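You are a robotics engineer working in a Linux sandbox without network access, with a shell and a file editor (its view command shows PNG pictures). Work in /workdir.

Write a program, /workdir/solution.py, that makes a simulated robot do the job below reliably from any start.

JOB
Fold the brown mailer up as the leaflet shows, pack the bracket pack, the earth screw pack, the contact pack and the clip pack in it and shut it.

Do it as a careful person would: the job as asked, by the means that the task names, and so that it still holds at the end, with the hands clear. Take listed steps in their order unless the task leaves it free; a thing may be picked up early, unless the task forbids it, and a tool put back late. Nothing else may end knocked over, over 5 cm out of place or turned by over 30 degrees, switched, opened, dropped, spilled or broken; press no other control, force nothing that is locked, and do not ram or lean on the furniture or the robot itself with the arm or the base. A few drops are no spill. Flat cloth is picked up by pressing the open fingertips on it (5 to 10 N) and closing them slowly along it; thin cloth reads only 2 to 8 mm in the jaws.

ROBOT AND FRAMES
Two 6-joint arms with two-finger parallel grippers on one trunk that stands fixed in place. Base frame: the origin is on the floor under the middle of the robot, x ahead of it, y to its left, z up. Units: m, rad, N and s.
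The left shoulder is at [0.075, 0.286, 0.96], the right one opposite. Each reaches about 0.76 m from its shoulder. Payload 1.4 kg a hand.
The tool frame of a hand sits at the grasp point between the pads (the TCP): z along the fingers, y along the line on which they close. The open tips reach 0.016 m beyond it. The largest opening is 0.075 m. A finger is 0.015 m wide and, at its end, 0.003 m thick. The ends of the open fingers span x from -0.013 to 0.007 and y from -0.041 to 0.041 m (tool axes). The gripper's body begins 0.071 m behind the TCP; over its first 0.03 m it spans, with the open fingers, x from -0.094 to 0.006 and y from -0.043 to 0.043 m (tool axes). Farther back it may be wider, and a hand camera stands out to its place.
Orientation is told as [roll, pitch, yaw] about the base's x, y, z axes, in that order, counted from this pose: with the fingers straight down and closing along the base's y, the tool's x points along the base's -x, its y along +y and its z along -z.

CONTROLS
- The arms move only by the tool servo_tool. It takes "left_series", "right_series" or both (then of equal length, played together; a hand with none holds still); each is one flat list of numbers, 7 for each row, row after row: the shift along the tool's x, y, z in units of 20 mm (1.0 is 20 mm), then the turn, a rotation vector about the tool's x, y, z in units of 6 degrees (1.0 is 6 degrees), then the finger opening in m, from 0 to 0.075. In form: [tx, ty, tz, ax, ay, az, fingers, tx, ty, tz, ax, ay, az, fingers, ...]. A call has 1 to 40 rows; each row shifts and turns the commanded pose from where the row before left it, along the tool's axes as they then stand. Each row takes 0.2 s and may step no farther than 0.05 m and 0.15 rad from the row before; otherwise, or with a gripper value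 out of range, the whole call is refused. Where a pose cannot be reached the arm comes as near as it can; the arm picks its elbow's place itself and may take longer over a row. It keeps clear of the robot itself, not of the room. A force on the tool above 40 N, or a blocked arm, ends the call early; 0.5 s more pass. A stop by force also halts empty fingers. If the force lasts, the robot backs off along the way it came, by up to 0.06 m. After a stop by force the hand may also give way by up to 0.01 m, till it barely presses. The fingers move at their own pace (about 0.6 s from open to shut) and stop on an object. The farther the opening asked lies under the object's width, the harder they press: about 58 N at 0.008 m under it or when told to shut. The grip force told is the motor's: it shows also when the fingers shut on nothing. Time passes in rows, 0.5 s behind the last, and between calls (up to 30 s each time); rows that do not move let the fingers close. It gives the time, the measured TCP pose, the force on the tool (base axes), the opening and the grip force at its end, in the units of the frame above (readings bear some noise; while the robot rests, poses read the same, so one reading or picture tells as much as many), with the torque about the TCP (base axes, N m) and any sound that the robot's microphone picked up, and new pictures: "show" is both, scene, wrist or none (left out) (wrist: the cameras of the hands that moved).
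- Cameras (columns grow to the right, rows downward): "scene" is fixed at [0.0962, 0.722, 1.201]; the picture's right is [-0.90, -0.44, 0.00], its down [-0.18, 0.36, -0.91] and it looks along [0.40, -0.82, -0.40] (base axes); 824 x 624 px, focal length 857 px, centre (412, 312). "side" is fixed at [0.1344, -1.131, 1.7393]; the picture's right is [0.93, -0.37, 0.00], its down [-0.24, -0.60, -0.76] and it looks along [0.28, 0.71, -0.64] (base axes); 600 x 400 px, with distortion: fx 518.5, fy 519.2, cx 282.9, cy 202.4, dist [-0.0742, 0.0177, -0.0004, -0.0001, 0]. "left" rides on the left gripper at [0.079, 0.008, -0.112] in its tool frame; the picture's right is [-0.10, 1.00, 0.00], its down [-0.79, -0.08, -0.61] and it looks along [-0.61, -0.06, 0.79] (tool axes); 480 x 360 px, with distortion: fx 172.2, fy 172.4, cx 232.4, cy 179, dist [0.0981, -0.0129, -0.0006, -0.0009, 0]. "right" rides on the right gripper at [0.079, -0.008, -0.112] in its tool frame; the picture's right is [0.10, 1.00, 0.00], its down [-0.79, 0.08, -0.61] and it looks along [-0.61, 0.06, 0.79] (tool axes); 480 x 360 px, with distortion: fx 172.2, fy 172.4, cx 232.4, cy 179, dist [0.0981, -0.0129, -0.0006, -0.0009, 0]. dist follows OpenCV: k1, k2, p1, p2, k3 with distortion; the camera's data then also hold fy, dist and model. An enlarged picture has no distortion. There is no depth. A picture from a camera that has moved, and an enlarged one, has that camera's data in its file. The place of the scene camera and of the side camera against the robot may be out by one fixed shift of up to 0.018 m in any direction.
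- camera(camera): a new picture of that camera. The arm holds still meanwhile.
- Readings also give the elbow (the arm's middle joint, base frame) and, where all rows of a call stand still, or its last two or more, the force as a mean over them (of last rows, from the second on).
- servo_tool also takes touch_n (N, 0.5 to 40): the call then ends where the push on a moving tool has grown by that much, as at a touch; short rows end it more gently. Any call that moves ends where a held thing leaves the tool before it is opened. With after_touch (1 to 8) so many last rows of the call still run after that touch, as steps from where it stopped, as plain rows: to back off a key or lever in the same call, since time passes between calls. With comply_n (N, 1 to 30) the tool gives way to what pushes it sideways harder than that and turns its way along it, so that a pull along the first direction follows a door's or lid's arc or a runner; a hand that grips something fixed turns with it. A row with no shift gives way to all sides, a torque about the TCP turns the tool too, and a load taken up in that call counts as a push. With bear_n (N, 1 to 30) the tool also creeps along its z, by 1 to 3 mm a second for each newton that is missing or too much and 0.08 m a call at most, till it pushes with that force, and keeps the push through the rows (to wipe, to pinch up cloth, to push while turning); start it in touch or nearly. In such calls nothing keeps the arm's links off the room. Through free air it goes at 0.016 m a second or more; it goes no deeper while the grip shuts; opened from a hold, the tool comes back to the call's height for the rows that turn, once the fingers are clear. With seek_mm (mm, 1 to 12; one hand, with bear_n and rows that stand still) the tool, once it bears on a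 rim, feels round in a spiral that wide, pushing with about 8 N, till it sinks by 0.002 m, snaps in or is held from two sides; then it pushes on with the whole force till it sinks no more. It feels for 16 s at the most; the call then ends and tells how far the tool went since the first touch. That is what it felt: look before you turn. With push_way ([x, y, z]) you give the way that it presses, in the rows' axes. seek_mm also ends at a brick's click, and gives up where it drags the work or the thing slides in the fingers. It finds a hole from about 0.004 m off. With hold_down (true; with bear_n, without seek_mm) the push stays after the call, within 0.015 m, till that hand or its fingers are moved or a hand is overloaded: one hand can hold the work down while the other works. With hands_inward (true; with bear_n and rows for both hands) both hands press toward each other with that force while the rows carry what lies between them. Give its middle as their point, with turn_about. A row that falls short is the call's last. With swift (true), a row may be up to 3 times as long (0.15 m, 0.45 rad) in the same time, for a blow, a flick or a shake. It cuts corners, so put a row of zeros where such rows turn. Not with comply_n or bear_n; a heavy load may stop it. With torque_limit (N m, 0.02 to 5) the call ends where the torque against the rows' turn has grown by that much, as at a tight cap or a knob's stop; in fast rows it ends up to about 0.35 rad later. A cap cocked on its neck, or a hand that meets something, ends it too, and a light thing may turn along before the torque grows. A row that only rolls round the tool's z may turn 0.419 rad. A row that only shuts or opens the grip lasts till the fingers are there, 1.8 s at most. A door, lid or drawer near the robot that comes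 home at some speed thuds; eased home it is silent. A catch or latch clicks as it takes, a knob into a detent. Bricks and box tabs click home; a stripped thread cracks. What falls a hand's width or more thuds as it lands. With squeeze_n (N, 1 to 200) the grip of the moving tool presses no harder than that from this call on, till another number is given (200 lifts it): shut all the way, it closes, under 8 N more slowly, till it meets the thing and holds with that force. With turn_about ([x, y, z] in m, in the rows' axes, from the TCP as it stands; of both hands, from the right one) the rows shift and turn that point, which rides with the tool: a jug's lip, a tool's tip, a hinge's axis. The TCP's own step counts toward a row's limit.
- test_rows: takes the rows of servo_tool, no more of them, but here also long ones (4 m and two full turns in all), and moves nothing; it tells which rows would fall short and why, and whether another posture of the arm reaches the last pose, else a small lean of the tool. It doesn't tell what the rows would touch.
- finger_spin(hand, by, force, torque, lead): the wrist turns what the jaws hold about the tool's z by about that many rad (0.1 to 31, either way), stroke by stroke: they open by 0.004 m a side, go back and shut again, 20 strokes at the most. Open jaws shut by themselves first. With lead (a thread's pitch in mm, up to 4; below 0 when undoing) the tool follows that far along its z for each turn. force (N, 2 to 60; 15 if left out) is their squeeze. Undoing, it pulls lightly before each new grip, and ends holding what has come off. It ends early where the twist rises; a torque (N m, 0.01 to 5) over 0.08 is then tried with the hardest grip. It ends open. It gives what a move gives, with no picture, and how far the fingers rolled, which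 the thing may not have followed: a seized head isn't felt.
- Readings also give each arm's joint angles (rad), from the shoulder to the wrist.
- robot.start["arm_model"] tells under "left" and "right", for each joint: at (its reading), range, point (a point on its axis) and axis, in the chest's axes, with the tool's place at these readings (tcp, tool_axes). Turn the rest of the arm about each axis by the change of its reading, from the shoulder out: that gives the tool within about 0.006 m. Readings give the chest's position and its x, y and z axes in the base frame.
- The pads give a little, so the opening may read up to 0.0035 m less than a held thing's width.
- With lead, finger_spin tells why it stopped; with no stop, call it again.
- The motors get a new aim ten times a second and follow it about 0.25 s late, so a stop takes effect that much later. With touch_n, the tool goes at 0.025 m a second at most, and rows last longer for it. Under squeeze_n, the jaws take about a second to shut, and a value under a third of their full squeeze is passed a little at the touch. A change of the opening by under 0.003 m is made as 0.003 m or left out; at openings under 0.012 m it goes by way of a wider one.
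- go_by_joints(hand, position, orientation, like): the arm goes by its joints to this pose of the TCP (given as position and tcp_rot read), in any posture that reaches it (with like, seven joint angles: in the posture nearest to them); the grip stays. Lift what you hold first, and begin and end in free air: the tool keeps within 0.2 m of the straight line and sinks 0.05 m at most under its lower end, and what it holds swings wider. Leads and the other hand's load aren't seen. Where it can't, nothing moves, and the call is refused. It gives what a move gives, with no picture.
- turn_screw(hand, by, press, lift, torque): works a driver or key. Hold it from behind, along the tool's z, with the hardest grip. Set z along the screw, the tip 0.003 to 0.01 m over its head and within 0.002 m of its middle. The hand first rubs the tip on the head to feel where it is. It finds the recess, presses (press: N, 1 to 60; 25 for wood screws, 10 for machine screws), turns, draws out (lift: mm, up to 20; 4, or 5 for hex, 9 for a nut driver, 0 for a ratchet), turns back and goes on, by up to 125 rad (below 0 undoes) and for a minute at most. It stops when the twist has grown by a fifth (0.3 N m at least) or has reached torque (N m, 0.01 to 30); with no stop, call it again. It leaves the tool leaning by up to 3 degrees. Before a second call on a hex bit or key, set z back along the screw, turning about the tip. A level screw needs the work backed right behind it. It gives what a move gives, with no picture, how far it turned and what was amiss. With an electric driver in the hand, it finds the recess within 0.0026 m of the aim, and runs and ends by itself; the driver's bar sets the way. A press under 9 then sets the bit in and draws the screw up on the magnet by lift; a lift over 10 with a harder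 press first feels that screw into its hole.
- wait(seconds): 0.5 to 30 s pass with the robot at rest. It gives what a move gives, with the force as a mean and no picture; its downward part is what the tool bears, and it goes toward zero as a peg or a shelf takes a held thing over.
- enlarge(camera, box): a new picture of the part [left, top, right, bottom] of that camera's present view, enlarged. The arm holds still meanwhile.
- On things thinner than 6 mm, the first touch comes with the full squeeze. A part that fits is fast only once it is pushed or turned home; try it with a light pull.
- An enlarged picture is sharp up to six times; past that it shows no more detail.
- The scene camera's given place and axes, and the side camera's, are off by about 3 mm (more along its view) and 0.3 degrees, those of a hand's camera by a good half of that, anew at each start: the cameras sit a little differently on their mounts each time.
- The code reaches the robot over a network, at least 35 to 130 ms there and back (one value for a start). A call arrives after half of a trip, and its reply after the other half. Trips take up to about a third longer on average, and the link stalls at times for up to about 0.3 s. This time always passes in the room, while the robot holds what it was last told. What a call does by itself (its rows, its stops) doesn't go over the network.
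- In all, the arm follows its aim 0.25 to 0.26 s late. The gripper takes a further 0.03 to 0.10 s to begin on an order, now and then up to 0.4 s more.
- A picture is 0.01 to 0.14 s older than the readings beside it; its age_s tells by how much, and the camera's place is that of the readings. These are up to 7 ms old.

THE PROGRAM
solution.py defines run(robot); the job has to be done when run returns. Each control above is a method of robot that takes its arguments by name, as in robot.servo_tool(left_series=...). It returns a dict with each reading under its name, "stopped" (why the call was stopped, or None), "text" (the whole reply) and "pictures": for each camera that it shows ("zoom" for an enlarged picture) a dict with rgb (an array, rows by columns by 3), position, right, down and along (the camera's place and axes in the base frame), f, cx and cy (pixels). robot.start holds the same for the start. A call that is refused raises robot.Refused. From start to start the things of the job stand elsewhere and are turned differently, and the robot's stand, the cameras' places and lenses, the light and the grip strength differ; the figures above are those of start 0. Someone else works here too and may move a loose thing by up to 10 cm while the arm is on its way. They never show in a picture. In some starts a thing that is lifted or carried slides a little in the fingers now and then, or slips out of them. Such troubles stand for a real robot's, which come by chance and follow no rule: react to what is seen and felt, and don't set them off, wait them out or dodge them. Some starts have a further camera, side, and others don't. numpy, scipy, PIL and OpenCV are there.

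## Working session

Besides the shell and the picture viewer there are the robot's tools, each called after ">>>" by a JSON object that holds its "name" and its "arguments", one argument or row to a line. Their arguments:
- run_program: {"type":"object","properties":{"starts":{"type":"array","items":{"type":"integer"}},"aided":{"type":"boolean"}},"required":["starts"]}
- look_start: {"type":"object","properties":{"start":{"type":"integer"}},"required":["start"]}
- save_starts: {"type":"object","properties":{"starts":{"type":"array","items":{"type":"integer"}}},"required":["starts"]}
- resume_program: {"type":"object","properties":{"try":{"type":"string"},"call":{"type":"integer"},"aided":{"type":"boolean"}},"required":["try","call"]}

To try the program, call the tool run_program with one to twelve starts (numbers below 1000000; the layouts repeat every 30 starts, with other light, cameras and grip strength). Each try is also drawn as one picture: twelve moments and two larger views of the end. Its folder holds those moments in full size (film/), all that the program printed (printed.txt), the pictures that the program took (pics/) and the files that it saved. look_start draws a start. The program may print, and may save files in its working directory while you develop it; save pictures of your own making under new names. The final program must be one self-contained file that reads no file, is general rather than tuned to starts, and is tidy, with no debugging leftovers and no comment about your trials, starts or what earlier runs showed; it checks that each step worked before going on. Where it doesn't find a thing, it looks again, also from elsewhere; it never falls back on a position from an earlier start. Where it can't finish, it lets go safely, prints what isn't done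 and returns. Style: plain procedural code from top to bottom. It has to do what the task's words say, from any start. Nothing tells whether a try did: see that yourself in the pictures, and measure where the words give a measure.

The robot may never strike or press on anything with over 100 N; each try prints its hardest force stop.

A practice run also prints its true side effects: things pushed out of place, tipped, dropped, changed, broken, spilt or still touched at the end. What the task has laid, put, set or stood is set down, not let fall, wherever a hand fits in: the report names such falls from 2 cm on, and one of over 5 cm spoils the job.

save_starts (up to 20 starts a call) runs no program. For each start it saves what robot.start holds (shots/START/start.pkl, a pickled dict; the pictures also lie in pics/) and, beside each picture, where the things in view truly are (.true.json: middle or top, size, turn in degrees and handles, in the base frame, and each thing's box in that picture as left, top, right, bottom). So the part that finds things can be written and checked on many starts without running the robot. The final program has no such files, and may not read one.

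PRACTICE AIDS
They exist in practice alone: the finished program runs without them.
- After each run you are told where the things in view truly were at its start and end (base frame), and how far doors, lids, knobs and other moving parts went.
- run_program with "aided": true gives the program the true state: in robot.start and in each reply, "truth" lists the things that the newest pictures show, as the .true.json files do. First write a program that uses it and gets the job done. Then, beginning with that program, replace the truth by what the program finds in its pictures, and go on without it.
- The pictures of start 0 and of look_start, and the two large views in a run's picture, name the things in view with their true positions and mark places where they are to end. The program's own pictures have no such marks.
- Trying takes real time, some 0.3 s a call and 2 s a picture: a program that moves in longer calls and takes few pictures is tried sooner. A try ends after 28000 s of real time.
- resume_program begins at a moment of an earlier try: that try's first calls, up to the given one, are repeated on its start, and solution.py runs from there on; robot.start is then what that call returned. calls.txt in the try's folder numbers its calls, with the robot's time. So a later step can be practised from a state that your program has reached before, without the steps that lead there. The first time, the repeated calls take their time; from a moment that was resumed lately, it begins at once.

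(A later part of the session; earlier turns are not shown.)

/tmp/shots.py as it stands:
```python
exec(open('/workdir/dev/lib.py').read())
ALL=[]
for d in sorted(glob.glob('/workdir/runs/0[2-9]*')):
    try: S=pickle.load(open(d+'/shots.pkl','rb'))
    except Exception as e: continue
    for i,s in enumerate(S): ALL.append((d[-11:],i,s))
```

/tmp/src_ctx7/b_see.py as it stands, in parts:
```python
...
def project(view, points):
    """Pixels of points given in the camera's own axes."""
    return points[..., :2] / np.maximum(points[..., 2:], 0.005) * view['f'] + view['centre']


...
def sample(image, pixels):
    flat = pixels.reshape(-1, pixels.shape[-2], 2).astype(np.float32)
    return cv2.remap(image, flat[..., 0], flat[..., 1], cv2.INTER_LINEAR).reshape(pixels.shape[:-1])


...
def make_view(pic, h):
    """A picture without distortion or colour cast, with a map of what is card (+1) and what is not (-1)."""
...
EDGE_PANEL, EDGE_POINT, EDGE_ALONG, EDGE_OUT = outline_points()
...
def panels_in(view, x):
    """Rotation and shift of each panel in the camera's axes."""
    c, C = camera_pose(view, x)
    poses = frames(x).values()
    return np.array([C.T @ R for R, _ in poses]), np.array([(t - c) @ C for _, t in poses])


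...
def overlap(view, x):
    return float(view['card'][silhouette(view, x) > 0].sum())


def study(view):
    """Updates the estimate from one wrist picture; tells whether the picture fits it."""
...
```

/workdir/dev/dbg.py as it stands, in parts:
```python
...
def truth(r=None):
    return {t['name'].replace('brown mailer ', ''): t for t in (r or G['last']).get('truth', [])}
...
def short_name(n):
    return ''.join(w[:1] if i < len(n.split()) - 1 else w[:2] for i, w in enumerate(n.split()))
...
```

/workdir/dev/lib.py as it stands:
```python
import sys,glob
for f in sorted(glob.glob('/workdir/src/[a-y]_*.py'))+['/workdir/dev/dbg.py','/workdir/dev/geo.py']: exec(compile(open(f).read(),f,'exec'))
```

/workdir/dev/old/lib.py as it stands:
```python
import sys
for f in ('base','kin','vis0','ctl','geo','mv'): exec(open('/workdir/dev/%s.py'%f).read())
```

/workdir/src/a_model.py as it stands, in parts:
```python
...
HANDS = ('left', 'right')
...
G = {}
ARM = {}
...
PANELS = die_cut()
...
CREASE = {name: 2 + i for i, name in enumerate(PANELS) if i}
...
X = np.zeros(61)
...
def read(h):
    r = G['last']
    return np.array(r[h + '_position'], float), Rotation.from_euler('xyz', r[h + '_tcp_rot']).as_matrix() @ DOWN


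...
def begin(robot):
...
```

View /tmp/l.png

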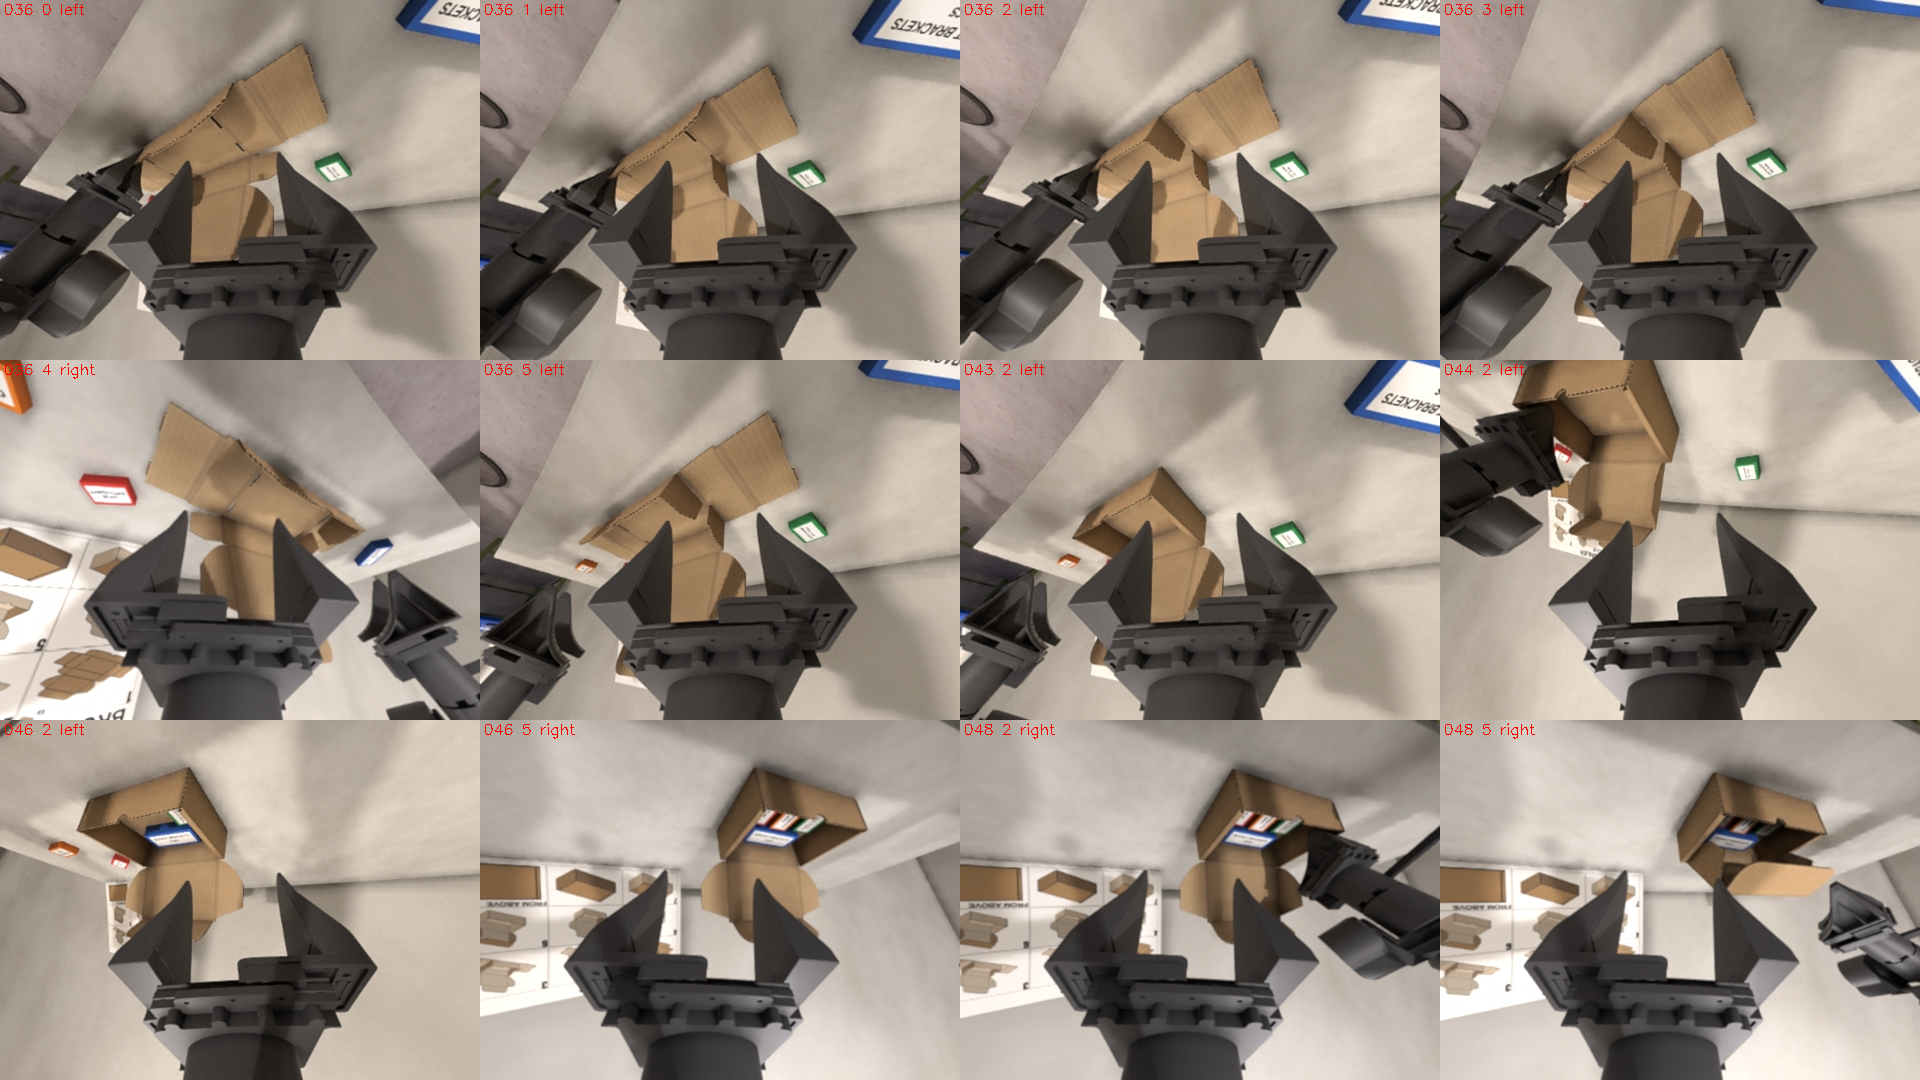

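View /tmp/m.png

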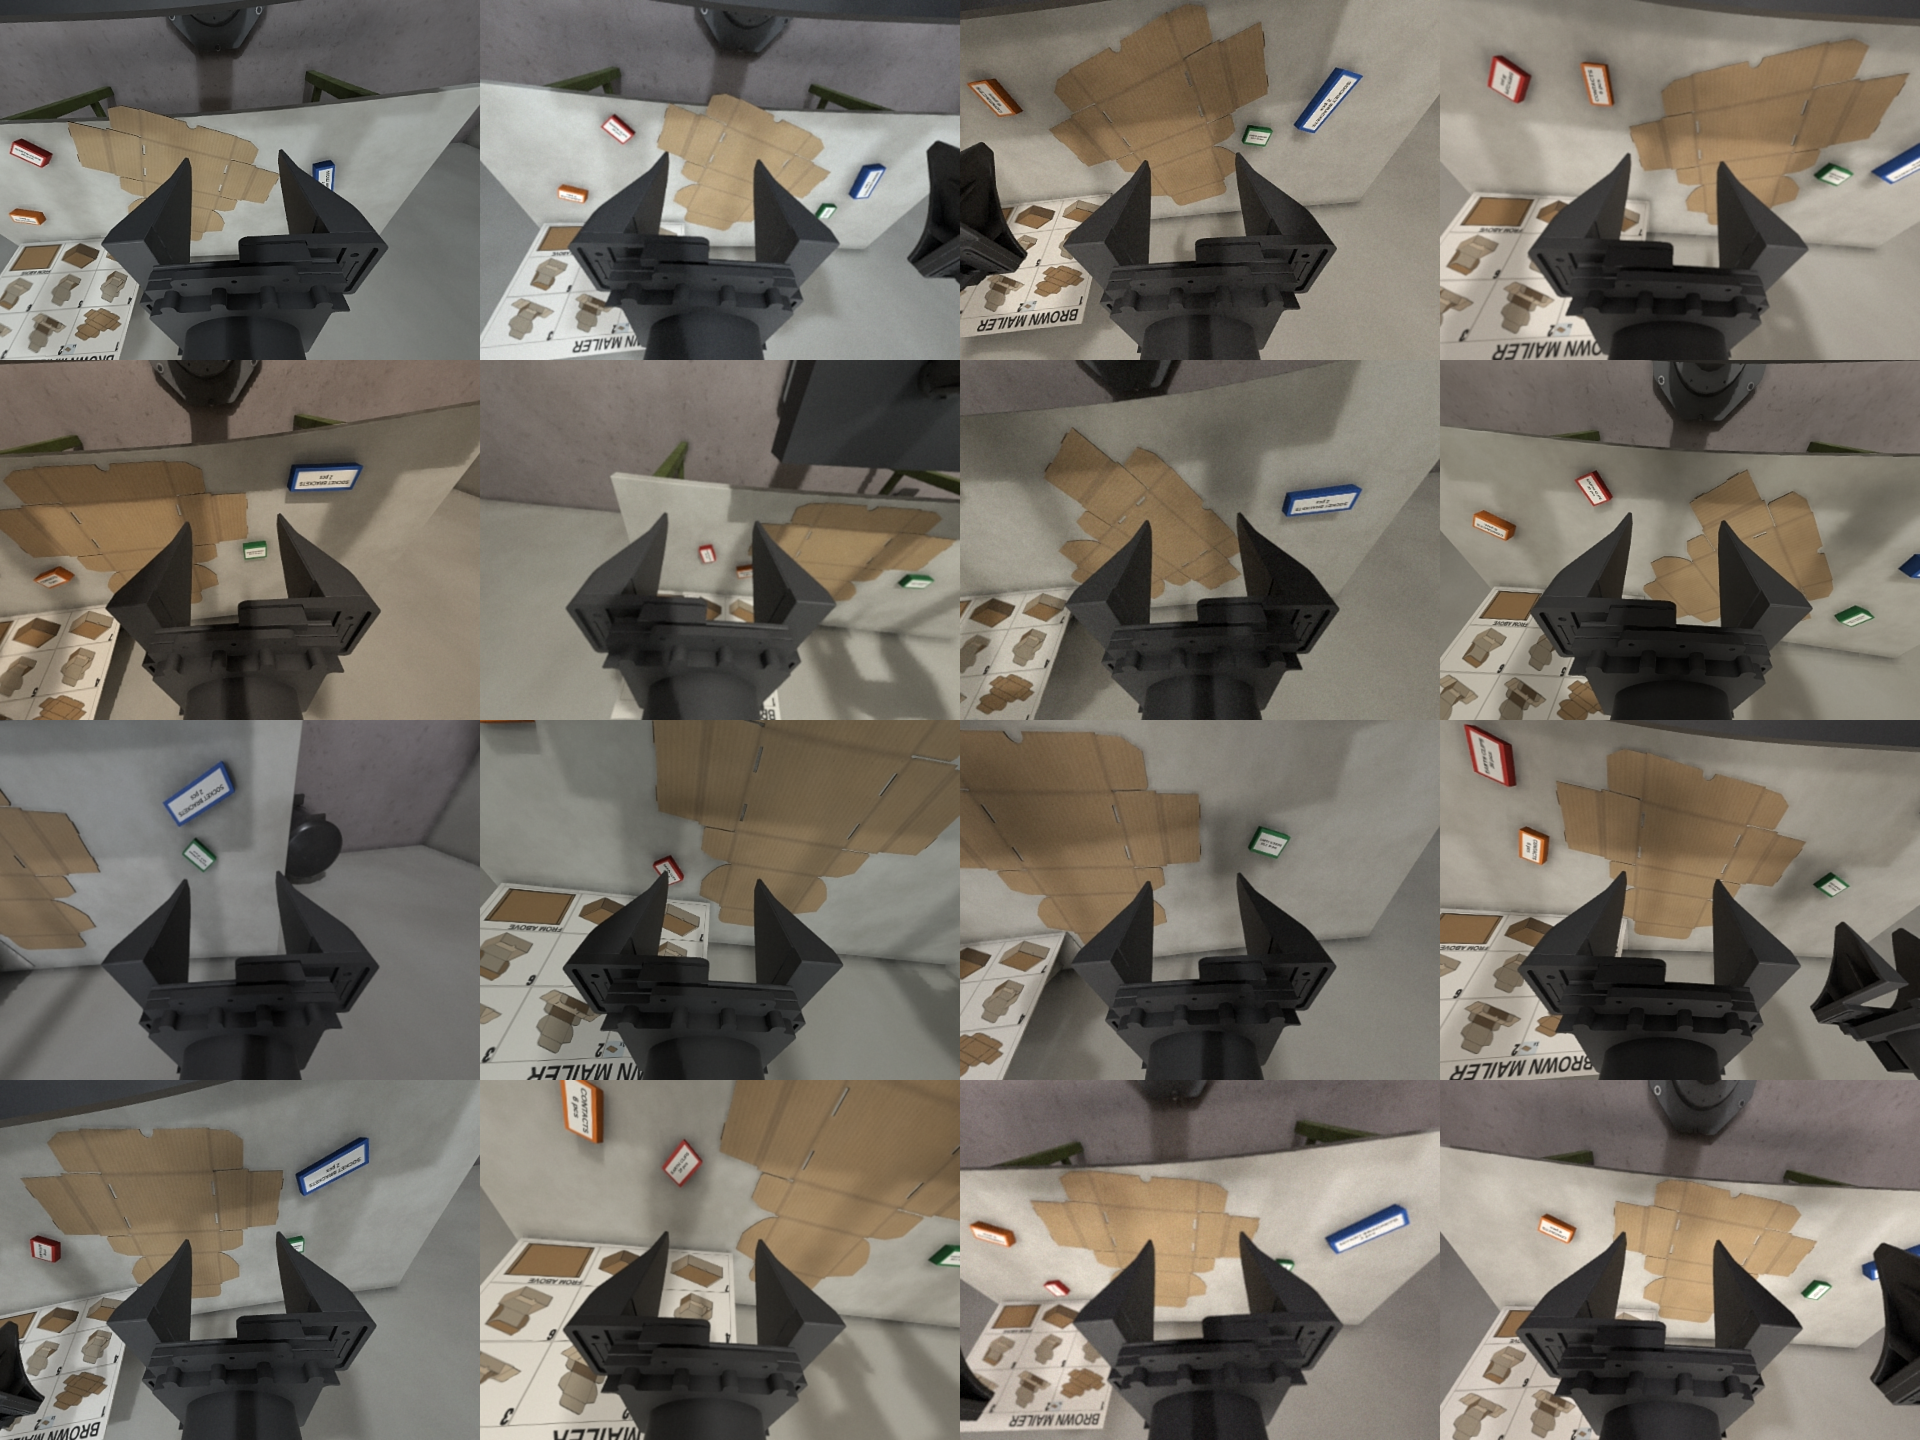

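```bash
cd /workdir; cat > /tmp/hs.py <<'E'
exec(open('/tmp/shots.py').read())
def bounds(outline):
    c=np.array(outline,float)/1000; d=np.roll(c,-1,0)-c; n=d[:,::-1]*(1,-1); n/=np.linalg.norm(n,axis=1)[:,None]
    n*=np.sign((n*(c-c.mean(0))).sum(1))[:,None]; return n,(n*c).sum(1)
BOUNDS=[bounds(p[3]) for p in PANELS.values()]
def behind(points,R,t):
    hidden=np.zeros(len(points),bool)
    for (normals,offsets),Rk,tk in zip(BOUNDS,R,t):
        eye,local=-tk@Rk,(points-tk)@Rk
        hit=eye+(local-eye)*(eye[2]/(eye[2]-local[:,2]+1e-12))[:,None]
        hidden|=(local[:,2]*np.sign(eye[2])<-0.002)&(hit[:,:2]@normals.T<offsets).all(1)
    return hidden
def tensor(view):
    L=cv2.GaussianBlur(np.log(view['rgb'].mean(2)+.05),(0,0),.7)
    gy,gx=np.gradient(L)
    view['tensor']=[cv2.GaussianBlur(a,(0,0),1.0) for a in (gx*gx,gx*gy,gy*gy)]
def evidence(view,x,cap=.04,base=.4):
    R,t=panels_in(view,x)
    P=np.einsum('nij,nj->ni',R[EDGE_PANEL],EDGE_POINT)+t[EDGE_PANEL]
    uv=project(view,P); d=project(view,P+.005*np.einsum('nij,nj->ni',R[EDGE_PANEL],EDGE_ALONG))-uv
    ln=np.linalg.norm(d,axis=1)+1e-9; nx,ny=d[:,1]/ln,-d[:,0]/ln
    a,b,c=(sample(s,uv) for s in view['tensor'])
    e=np.sqrt(np.maximum(a*nx*nx+2*b*nx*ny+c*ny*ny-.5*(a*ny*ny-2*b*nx*ny+c*nx*nx),0))
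    vis=~behind(P,R,t)&(P[:,2]>.03)&(sample((~view['hidden']).astype(np.float32),uv)>.5)
    return ((e/(e+cap)-base)*np.minimum(ln,8))[vis].sum()
def load(k):
    d,i,(h,b,r,n)=ALL[k]
    X[:],G['cov']=b[0],b[1].copy(); ARM.update(copy.deepcopy(b[2])); G['last']=r
    return h,r,make_view(r['pictures'][h],h)
if __name__=='__main__':
  import time
  for k,(d,i,_) in enumerate(ALL):
    if d[:3] not in sys.argv[1:]: continue
    h,r,v=load(k); tensor(v); study(v); T=truth(r)
    for n in CREASE:
        if n in T: X[CREASE[n]]=np.radians(T[n]['now'])
    out=[]
    for n in CREASE:
        if n not in T or not any(w in n for w in ('ear','wing','lid','tuck','back wall','front wall')): continue
        if d[:3]>='043' and ('ear' in n or 'wall' in n): continue
        degs=np.arange(-20,125,2.); S=[]
        for g in degs:
            x=X.copy(); x[CREASE[n]]=np.radians(g); S.append((overlap(v,x),evidence(v,x)))
        S=np.array(S); tot=S[:,0]*.15+S[:,1]; j=tot.argmax(); far=abs(degs-degs[j])>10
        out.append('%s %.0f:%.0f/%.0f/%.0f(%.0f)'%(short_name(n),T[n]['now'],degs[S[:,0].argmax()],degs[S[:,1].argmax()],degs[j],tot[j]-tot[far].max()))
    print(d[:3],i,h[0],'%.2f'%G['share'],' '.join(out))
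E
time python /tmp/hs.py 036 044 046 048 049
```

```text
036 0 l 0.93 fwa 80:124/82/82(34) bwa 88:88/86/86(64) lfea -4:0/-2/-2(14) llwi 1:2/-2/2(5) rfea -4:60/-20/60(0) rbea -16:2/-20/2(0)
036 1 l 0.95 fwa 79:110/82/82(38) bwa 75:80/72/76(29) lfea -4:-2/-2/-2(15) rfea -4:-12/96/96(1) rbea -16:-20/-20/-20(0)
036 2 l 0.95 fwa 79:122/80/80(43) bwa 75:80/74/78(22) lfea 86:0/88/88(20) rfea -4:58/114/114(1) rbea -16:-14/-20/-14(0)
036 3 l 0.94 fwa 79:124/80/80(66) bwa 89:90/88/90(88) lfea 86:0/88/88(19) llwi 1:4/-2/4(11) rfea -4:48/96/96(1)
036 4 r 0.89 lfea 86:82/86/86(5) lbea 81:22/78/78(3) llwi 1:-18/-20/-18(0) rfea -4:0/-8/-4(13) rlwi 1:6/0/6(11)
036 5 l 0.90 lfea 86:-2/88/88(28) lbea 81:108/82/82(28) llwi 1:6/2/6(7) rfea -4:92/-6/-4(10) rlwi 1:-14/-20/-14(0)
036 6 r 0.89 fwa 83:116/84/84(61) bwa 86:88/86/86(136) lfea 86:-16/98/98(1) lbea 80:26/80/80(3) rfea -4:-2/-4/-2(33) rlwi 1:8/0/6(18)
036 7 r 0.92 fwa 83:118/82/82(48) bwa 73:78/72/72(53) lfea 86:-10/92/92(2) lbea 80:38/70/70(1) rfea -4:-2/-4/-4(14)
036 8 r 0.93 fwa 83:114/82/82(43) bwa 73:80/72/78(44) lfea 86:-10/94/94(5) lbea 80:28/70/70(3) rfea 80:0/80/80(26)
036 9 r 0.93 fwa 83:82/82/82(68) bwa 91:92/90/92(125) lfea 86:-12/100/100(2) lbea 80:2/78/78(3) rfea 80:0/80/80(29) rlwi 1:6/2/6(17)
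044 0 l 0.85 llwi 1:6/2/6(9) rlwi 1:-6/-20/-6(0)
044 1 l 0.74 li -9:-6/-8/-8(156) llwi 1:14/4/10(13) rlwi 1:-2/4/-2(4)
044 2 l 0.75 li -12:-12/-12/-12(213) llwi 71:124/62/62(1) rlwi 1:-4/0/0(5)
046 0 l 0.76 li -9:-6/-8/-8(128) tfl 51:58/48/56(8) llwi 1:12/2/10(10) rlwi 1:-4/108/-2(3)
046 1 l 0.76 li -9:-8/-10/-8(127) tfl 51:56/48/54(8) llwi 1:10/4/8(13) rlwi 1:-4/108/-2(2)
046 2 l 0.75 li -9:-8/-8/-8(141) tfl 51:50/56/56(7) llwi 1:12/0/6(13) rlwi 1:-4/108/2(1)
046 3 r 0.85 li -9:-8/-8/-8(118) tfl 51:56/48/56(8) llwi 1:-6/110/-4(1) rlwi 1:8/2/6(13)
046 4 r 0.83 li -9:-6/-8/-8(116) tfl 51:58/48/56(7) rlwi 1:14/0/6(11)
046 5 r 0.82 li -9:-6/-8/-8(111) tfl 51:58/46/56(7) rlwi 1:12/-2/8(5)
048 0 l 0.82 li -9:-8/-10/-8(133) llwi 1:12/4/8(11) rlwi 1:-2/-2/-2(3)
048 1 l 0.84 li -12:-10/-12/-10(206) llwi 94:120/62/64(2) rlwi 1:-6/108/-4(2)
048 2 r 0.84 li -12:-8/-10/-10(180) llwi 94:102/98/102(3) rlwi 1:14/4/6(12)
048 3 r 0.85 li -12:-8/-12/-10(196) llwi 94:100/94/100(1) rlwi 93:108/62/96(0)
048 4 r 0.83 li -12:-8/-10/-10(233) llwi 94:14/90/14(1) rlwi 93:120/62/98(0)
048 5 r 0.54 li 38:42/40/40(378) tfl 75:80/82/80(43) llwi 94:90/54/60(7) rlwi 91:64/94/94(6)
049 0 r 0.83 li -12:-8/-12/-10(236) llwi 94:14/90/14(0) rlwi 93:120/62/96(1)
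049 1 r 0.87 li 91:102/94/94(106) llwi 94:20/18/18(4) rlwi 93:68/70/70(2)
real	0m30.452s
user	0m34.654s
sys	0m0.215s
```

```bash
cd /workdir; cat dev/geo.py dev/opt.py; cat > /tmp/col.py <<'E'
exec(open('/workdir/dev/lib.py').read())
import json
class Rb: pass
def start(s):
    r=Rb(); r.start=pickle.load(open('/workdir/shots/%d/start.pkl'%s,'rb')); begin(r); return r.start
def things(s,cam='*'):
    return {t['name']:t for f in glob.glob('/workdir/shots/%d/pics/*%s.true.json'%(s,cam)) for t in json.load(open(f))['things']}
if __name__=='__main__':
  im=np.zeros((700,1400,3),np.uint8)
  for s in list(range(32)):
    st=start(s)
    for h in HANDS:
        v=make_view(st['pictures'][h],h); c=cv2.GaussianBlur(v['rgb'],(0,0),.8)[::2,::2].reshape(-1,3); c=c[c.max(1)>.12]
        hsv=cv2.cvtColor(c[None].astype(np.float32),cv2.COLOR_RGB2HSV)[0]
        u=(((hsv[:,0]+40)%360)/300*1399).astype(int).clip(0,1399); w=((1-hsv[:,1])*699).astype(int).clip(0,699)
        im[w,u]=np.clip(c[:,::-1]/c.max(1)[:,None]*255,0,255)
  for d in range(-40,260,20): cv2.putText(im,str(d),(int((d+40)/300*1399),12),0,.4,(255,255,255)); im[::5,int((d+40)/300*1399)]=128
  for q in np.arange(0,1,.1): im[int((1-q)*699),::5]=128; cv2.putText(im,'%.1f'%q,(0,int((1-q)*699)),0,.4,(255,255,255))
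  cv2.imwrite('/tmp/l.png',im)
E
python /tmp/col.py
```

```text
# offline convex model of the arms (dev only)
import numpy as np, itertools
def boxp(x,y,z): return np.array(list(itertools.product(x,y,z)),float)
def cyl(a,b,r,n=10):
    a,b=np.array(a,float),np.array(b,float); d=(b-a)/np.linalg.norm(b-a); u=np.cross(d,[.3,.5,.8]); u/=np.linalg.norm(u); v=np.cross(d,u)
    c=[r*(np.cos(t)*u+np.sin(t)*v) for t in np.arange(n)*2*np.pi/n]
    return np.vstack([a+c,b+c])
# finger (+y side), tool frame mm, inner face at y=0
GFINGER=[np.vstack([boxp((-5,4),(0,3),(15,)),boxp((-8,4),(0,3.5),(12,)),boxp((-18,5),(0,6),(0,))]),
        np.vstack([boxp((-18,5),(0,6),(0,)),boxp((-57,6),(2,17),(-47,))]),
        np.vstack([boxp((-57,6),(2,17),(-47,)),boxp((-94,6),(3,28),(-63,-70))])]
def hand_parts(g):
    c=np.array([86,8*g,-123]); Rc=np.array([[-.1*g,1,0],[-.79,-.08*g,-.61],[-.61,-.06*g,.79]])
    return [boxp((-94,6),(-46,46),(-71,-91)), cyl((-44,0,-91),(-44,0,-137),29), boxp((-90,-70),(-14,14),(-91,-111)),
            boxp((-20,80),(8*g-4,8*g+4),(-127,-119)), boxp((-12,12),(-12,12),(-12,12))@Rc+c]
def link_frames(h,q):
    """transform of each link from the arm_model pose"""
    a=ARM[h]; R=np.eye(3); t=np.zeros(3); out=[]
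    for w,c,d in zip(a['axis'],a['point'],q-a['at']):
        Q=expr(w*d); t=t+R@(c-Q@c); R=R@Q; out.append((R,t))
    return out
def links(h):
    """convex pieces per link in world at the arm_model pose"""
    a=ARM[h]; P=a['point']; A=a['axis']; g=1 if h=='left' else -1
    T=lambda v: v/1000@a['R'].T+a['tcp']
    z=a['R'][:,2]; o=T(np.array([-44,0,0.])); n=A[4]
    j5=o+z*((P[4]-o)@z); n=n*np.sign((P[4]-j5)@n)
    mid=lambda p: p-A[1]*((p-P[0])@A[1])
    e,w=mid(P[2]),mid(P[3]); s=mid(P[1])
    L={1:[cyl(s,e,.036)],2:[cyl(e,w,.036),cyl(e-A[1]*.04,e+A[1]*.04,.04)],
       3:[cyl(w-A[1]*.035,w+A[1]*.035,.032),cyl(w,j5+(w-j5)*.55,.033),cyl(j5+n*.030-z*.005,j5+n*.090-z*.005,.034)],
       4:[cyl(T(np.array([-44,0,-137.])),T(np.array([-44,0,-198.])),.03)],5:[T(p) for p in hand_parts(g)]}
    return L,{s_:[T(p*[1,s_,1]) for p in GFINGER] for s_ in (1,-1)}
def pieces(h,q,w):
    L,F=ARM[h].setdefault('geo',None) or links(h); ARM[h]['geo']=(L,F)
    fr=link_frames(h,q); out=[]
    for k,ps in L.items(): out+=[(k,p@fr[k][0].T+fr[k][1]) for p in ps]
    for s,ps in F.items(): out+=[(6+i,(p+s*w/2*ARM[h]['R'][:,1])@fr[5][0].T+fr[5][1]) for i,p in enumerate(ps)]
    return out
# orientation search along a path (dev only); exec after osim
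import itertools
def set_state(S, folds):
    K=S.K; d=K.d; d.qpos[:]=S.d.qpos
    for n,a in folds.items(): d.qpos[S.qa[S.hn.index(n)]]=np.radians(a)
def clearance(S,h,wp,q0,ignore=(),tipskip=True):
    """(score mm, what, q)"""
    K=S.K; q,short=motor_for(h,wp[0],wp[1],q0)
    if short>1e-3: return -50-short*1e3,'ik',q0
    lo,hi=ARM[h]['range'].T; m=np.minimum(q-lo,hi-q); m[2]=(m[2]-.25)/2
    K.put(h,q,wp[2]); mujoco.mj_kinematics(K.m,K.d)
    mine=[i for i in K.g[h] if '.l1' not in K.nm[i]]
    cards=[i for i in K.cards if K.nm[i] not in ignore]
    body=[i for i in mine if '.f' not in K.nm[i] or K.nm[i][-1]=='2']
    near=[i for i in cards if K.nm[i] in ('base',) or 'outer' in K.nm[i] or 'inner' in K.nm[i] or 'top' in K.nm[i]] if tipskip else []
    out=[(m.min()*.15,'J%d'%(m.argmin()+1),''),K.dist(mine,[i for i in cards if i not in near],.04),K.dist(body,near+[i for i in K.cards if K.nm[i] in ignore]+[K.nm.index('table')],.04)]
    a=K.dist(mine,[K.slab],.06); out.append((a[0]-.012,*a[1:]))
    a=K.dist(mine,K.g[OTHER[h]],.06); out.append((a[0]-.005,*a[1:]))
    b=min(out,key=lambda x:x[0]); return b[0]*1e3,'%s/%s'%b[1:],q
def search(S,h,stations,grid,jump=1,extra=None):
    """stations: list of (make(turn)->waypoint, folds, ignore). grid: three lists. Maximises the least clearance, then the sum."""
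    shape=tuple(map(len,grid)); T=[];W=[]
    for make,folds,ignore in stations:
        set_state(S,folds); t=np.zeros(shape); w={}; q0=ARM[h]['q']
        for ix in np.ndindex(shape):
            turn=tuple(g[i] for g,i in zip(grid,ix)); wp=make(turn)
            if wp is None: t[ix],w[ix]=-99,'no'; continue
            t[ix],w[ix],_=clearance(S,h,wp,q0,ignore)
        T.append(t);W.append(w)
    cost=[np.exp(-np.clip(t,-30,40)/6) for t in T]; acc=[cost[0]]; back=[]
    for c in cost[1:]:
        a=np.full(shape,1e18); b={}
        for ix in np.ndindex(shape):
            for dx in itertools.product(range(-jump,jump+1),repeat=3):
                j=tuple(np.add(ix,dx))
                if min(j)<0 or any(np.greater_equal(j,shape)): continue
                v=acc[-1][j]+c[ix]+.01*np.abs(dx).sum()
                if v<a[ix]: a[ix]=v;b[ix]=j
        acc.append(a);back.append(b)
    ix=np.unravel_index(acc[-1].argmin(),shape); path=[ix]
    for b in back[::-1]: path.append(b[path[-1]])
    for k,ix in enumerate(path[::-1]): print(k,tuple(g[i] for g,i in zip(grid,ix)),'%.0f'%T[k][ix],W[k][ix])
turned=pitched
```

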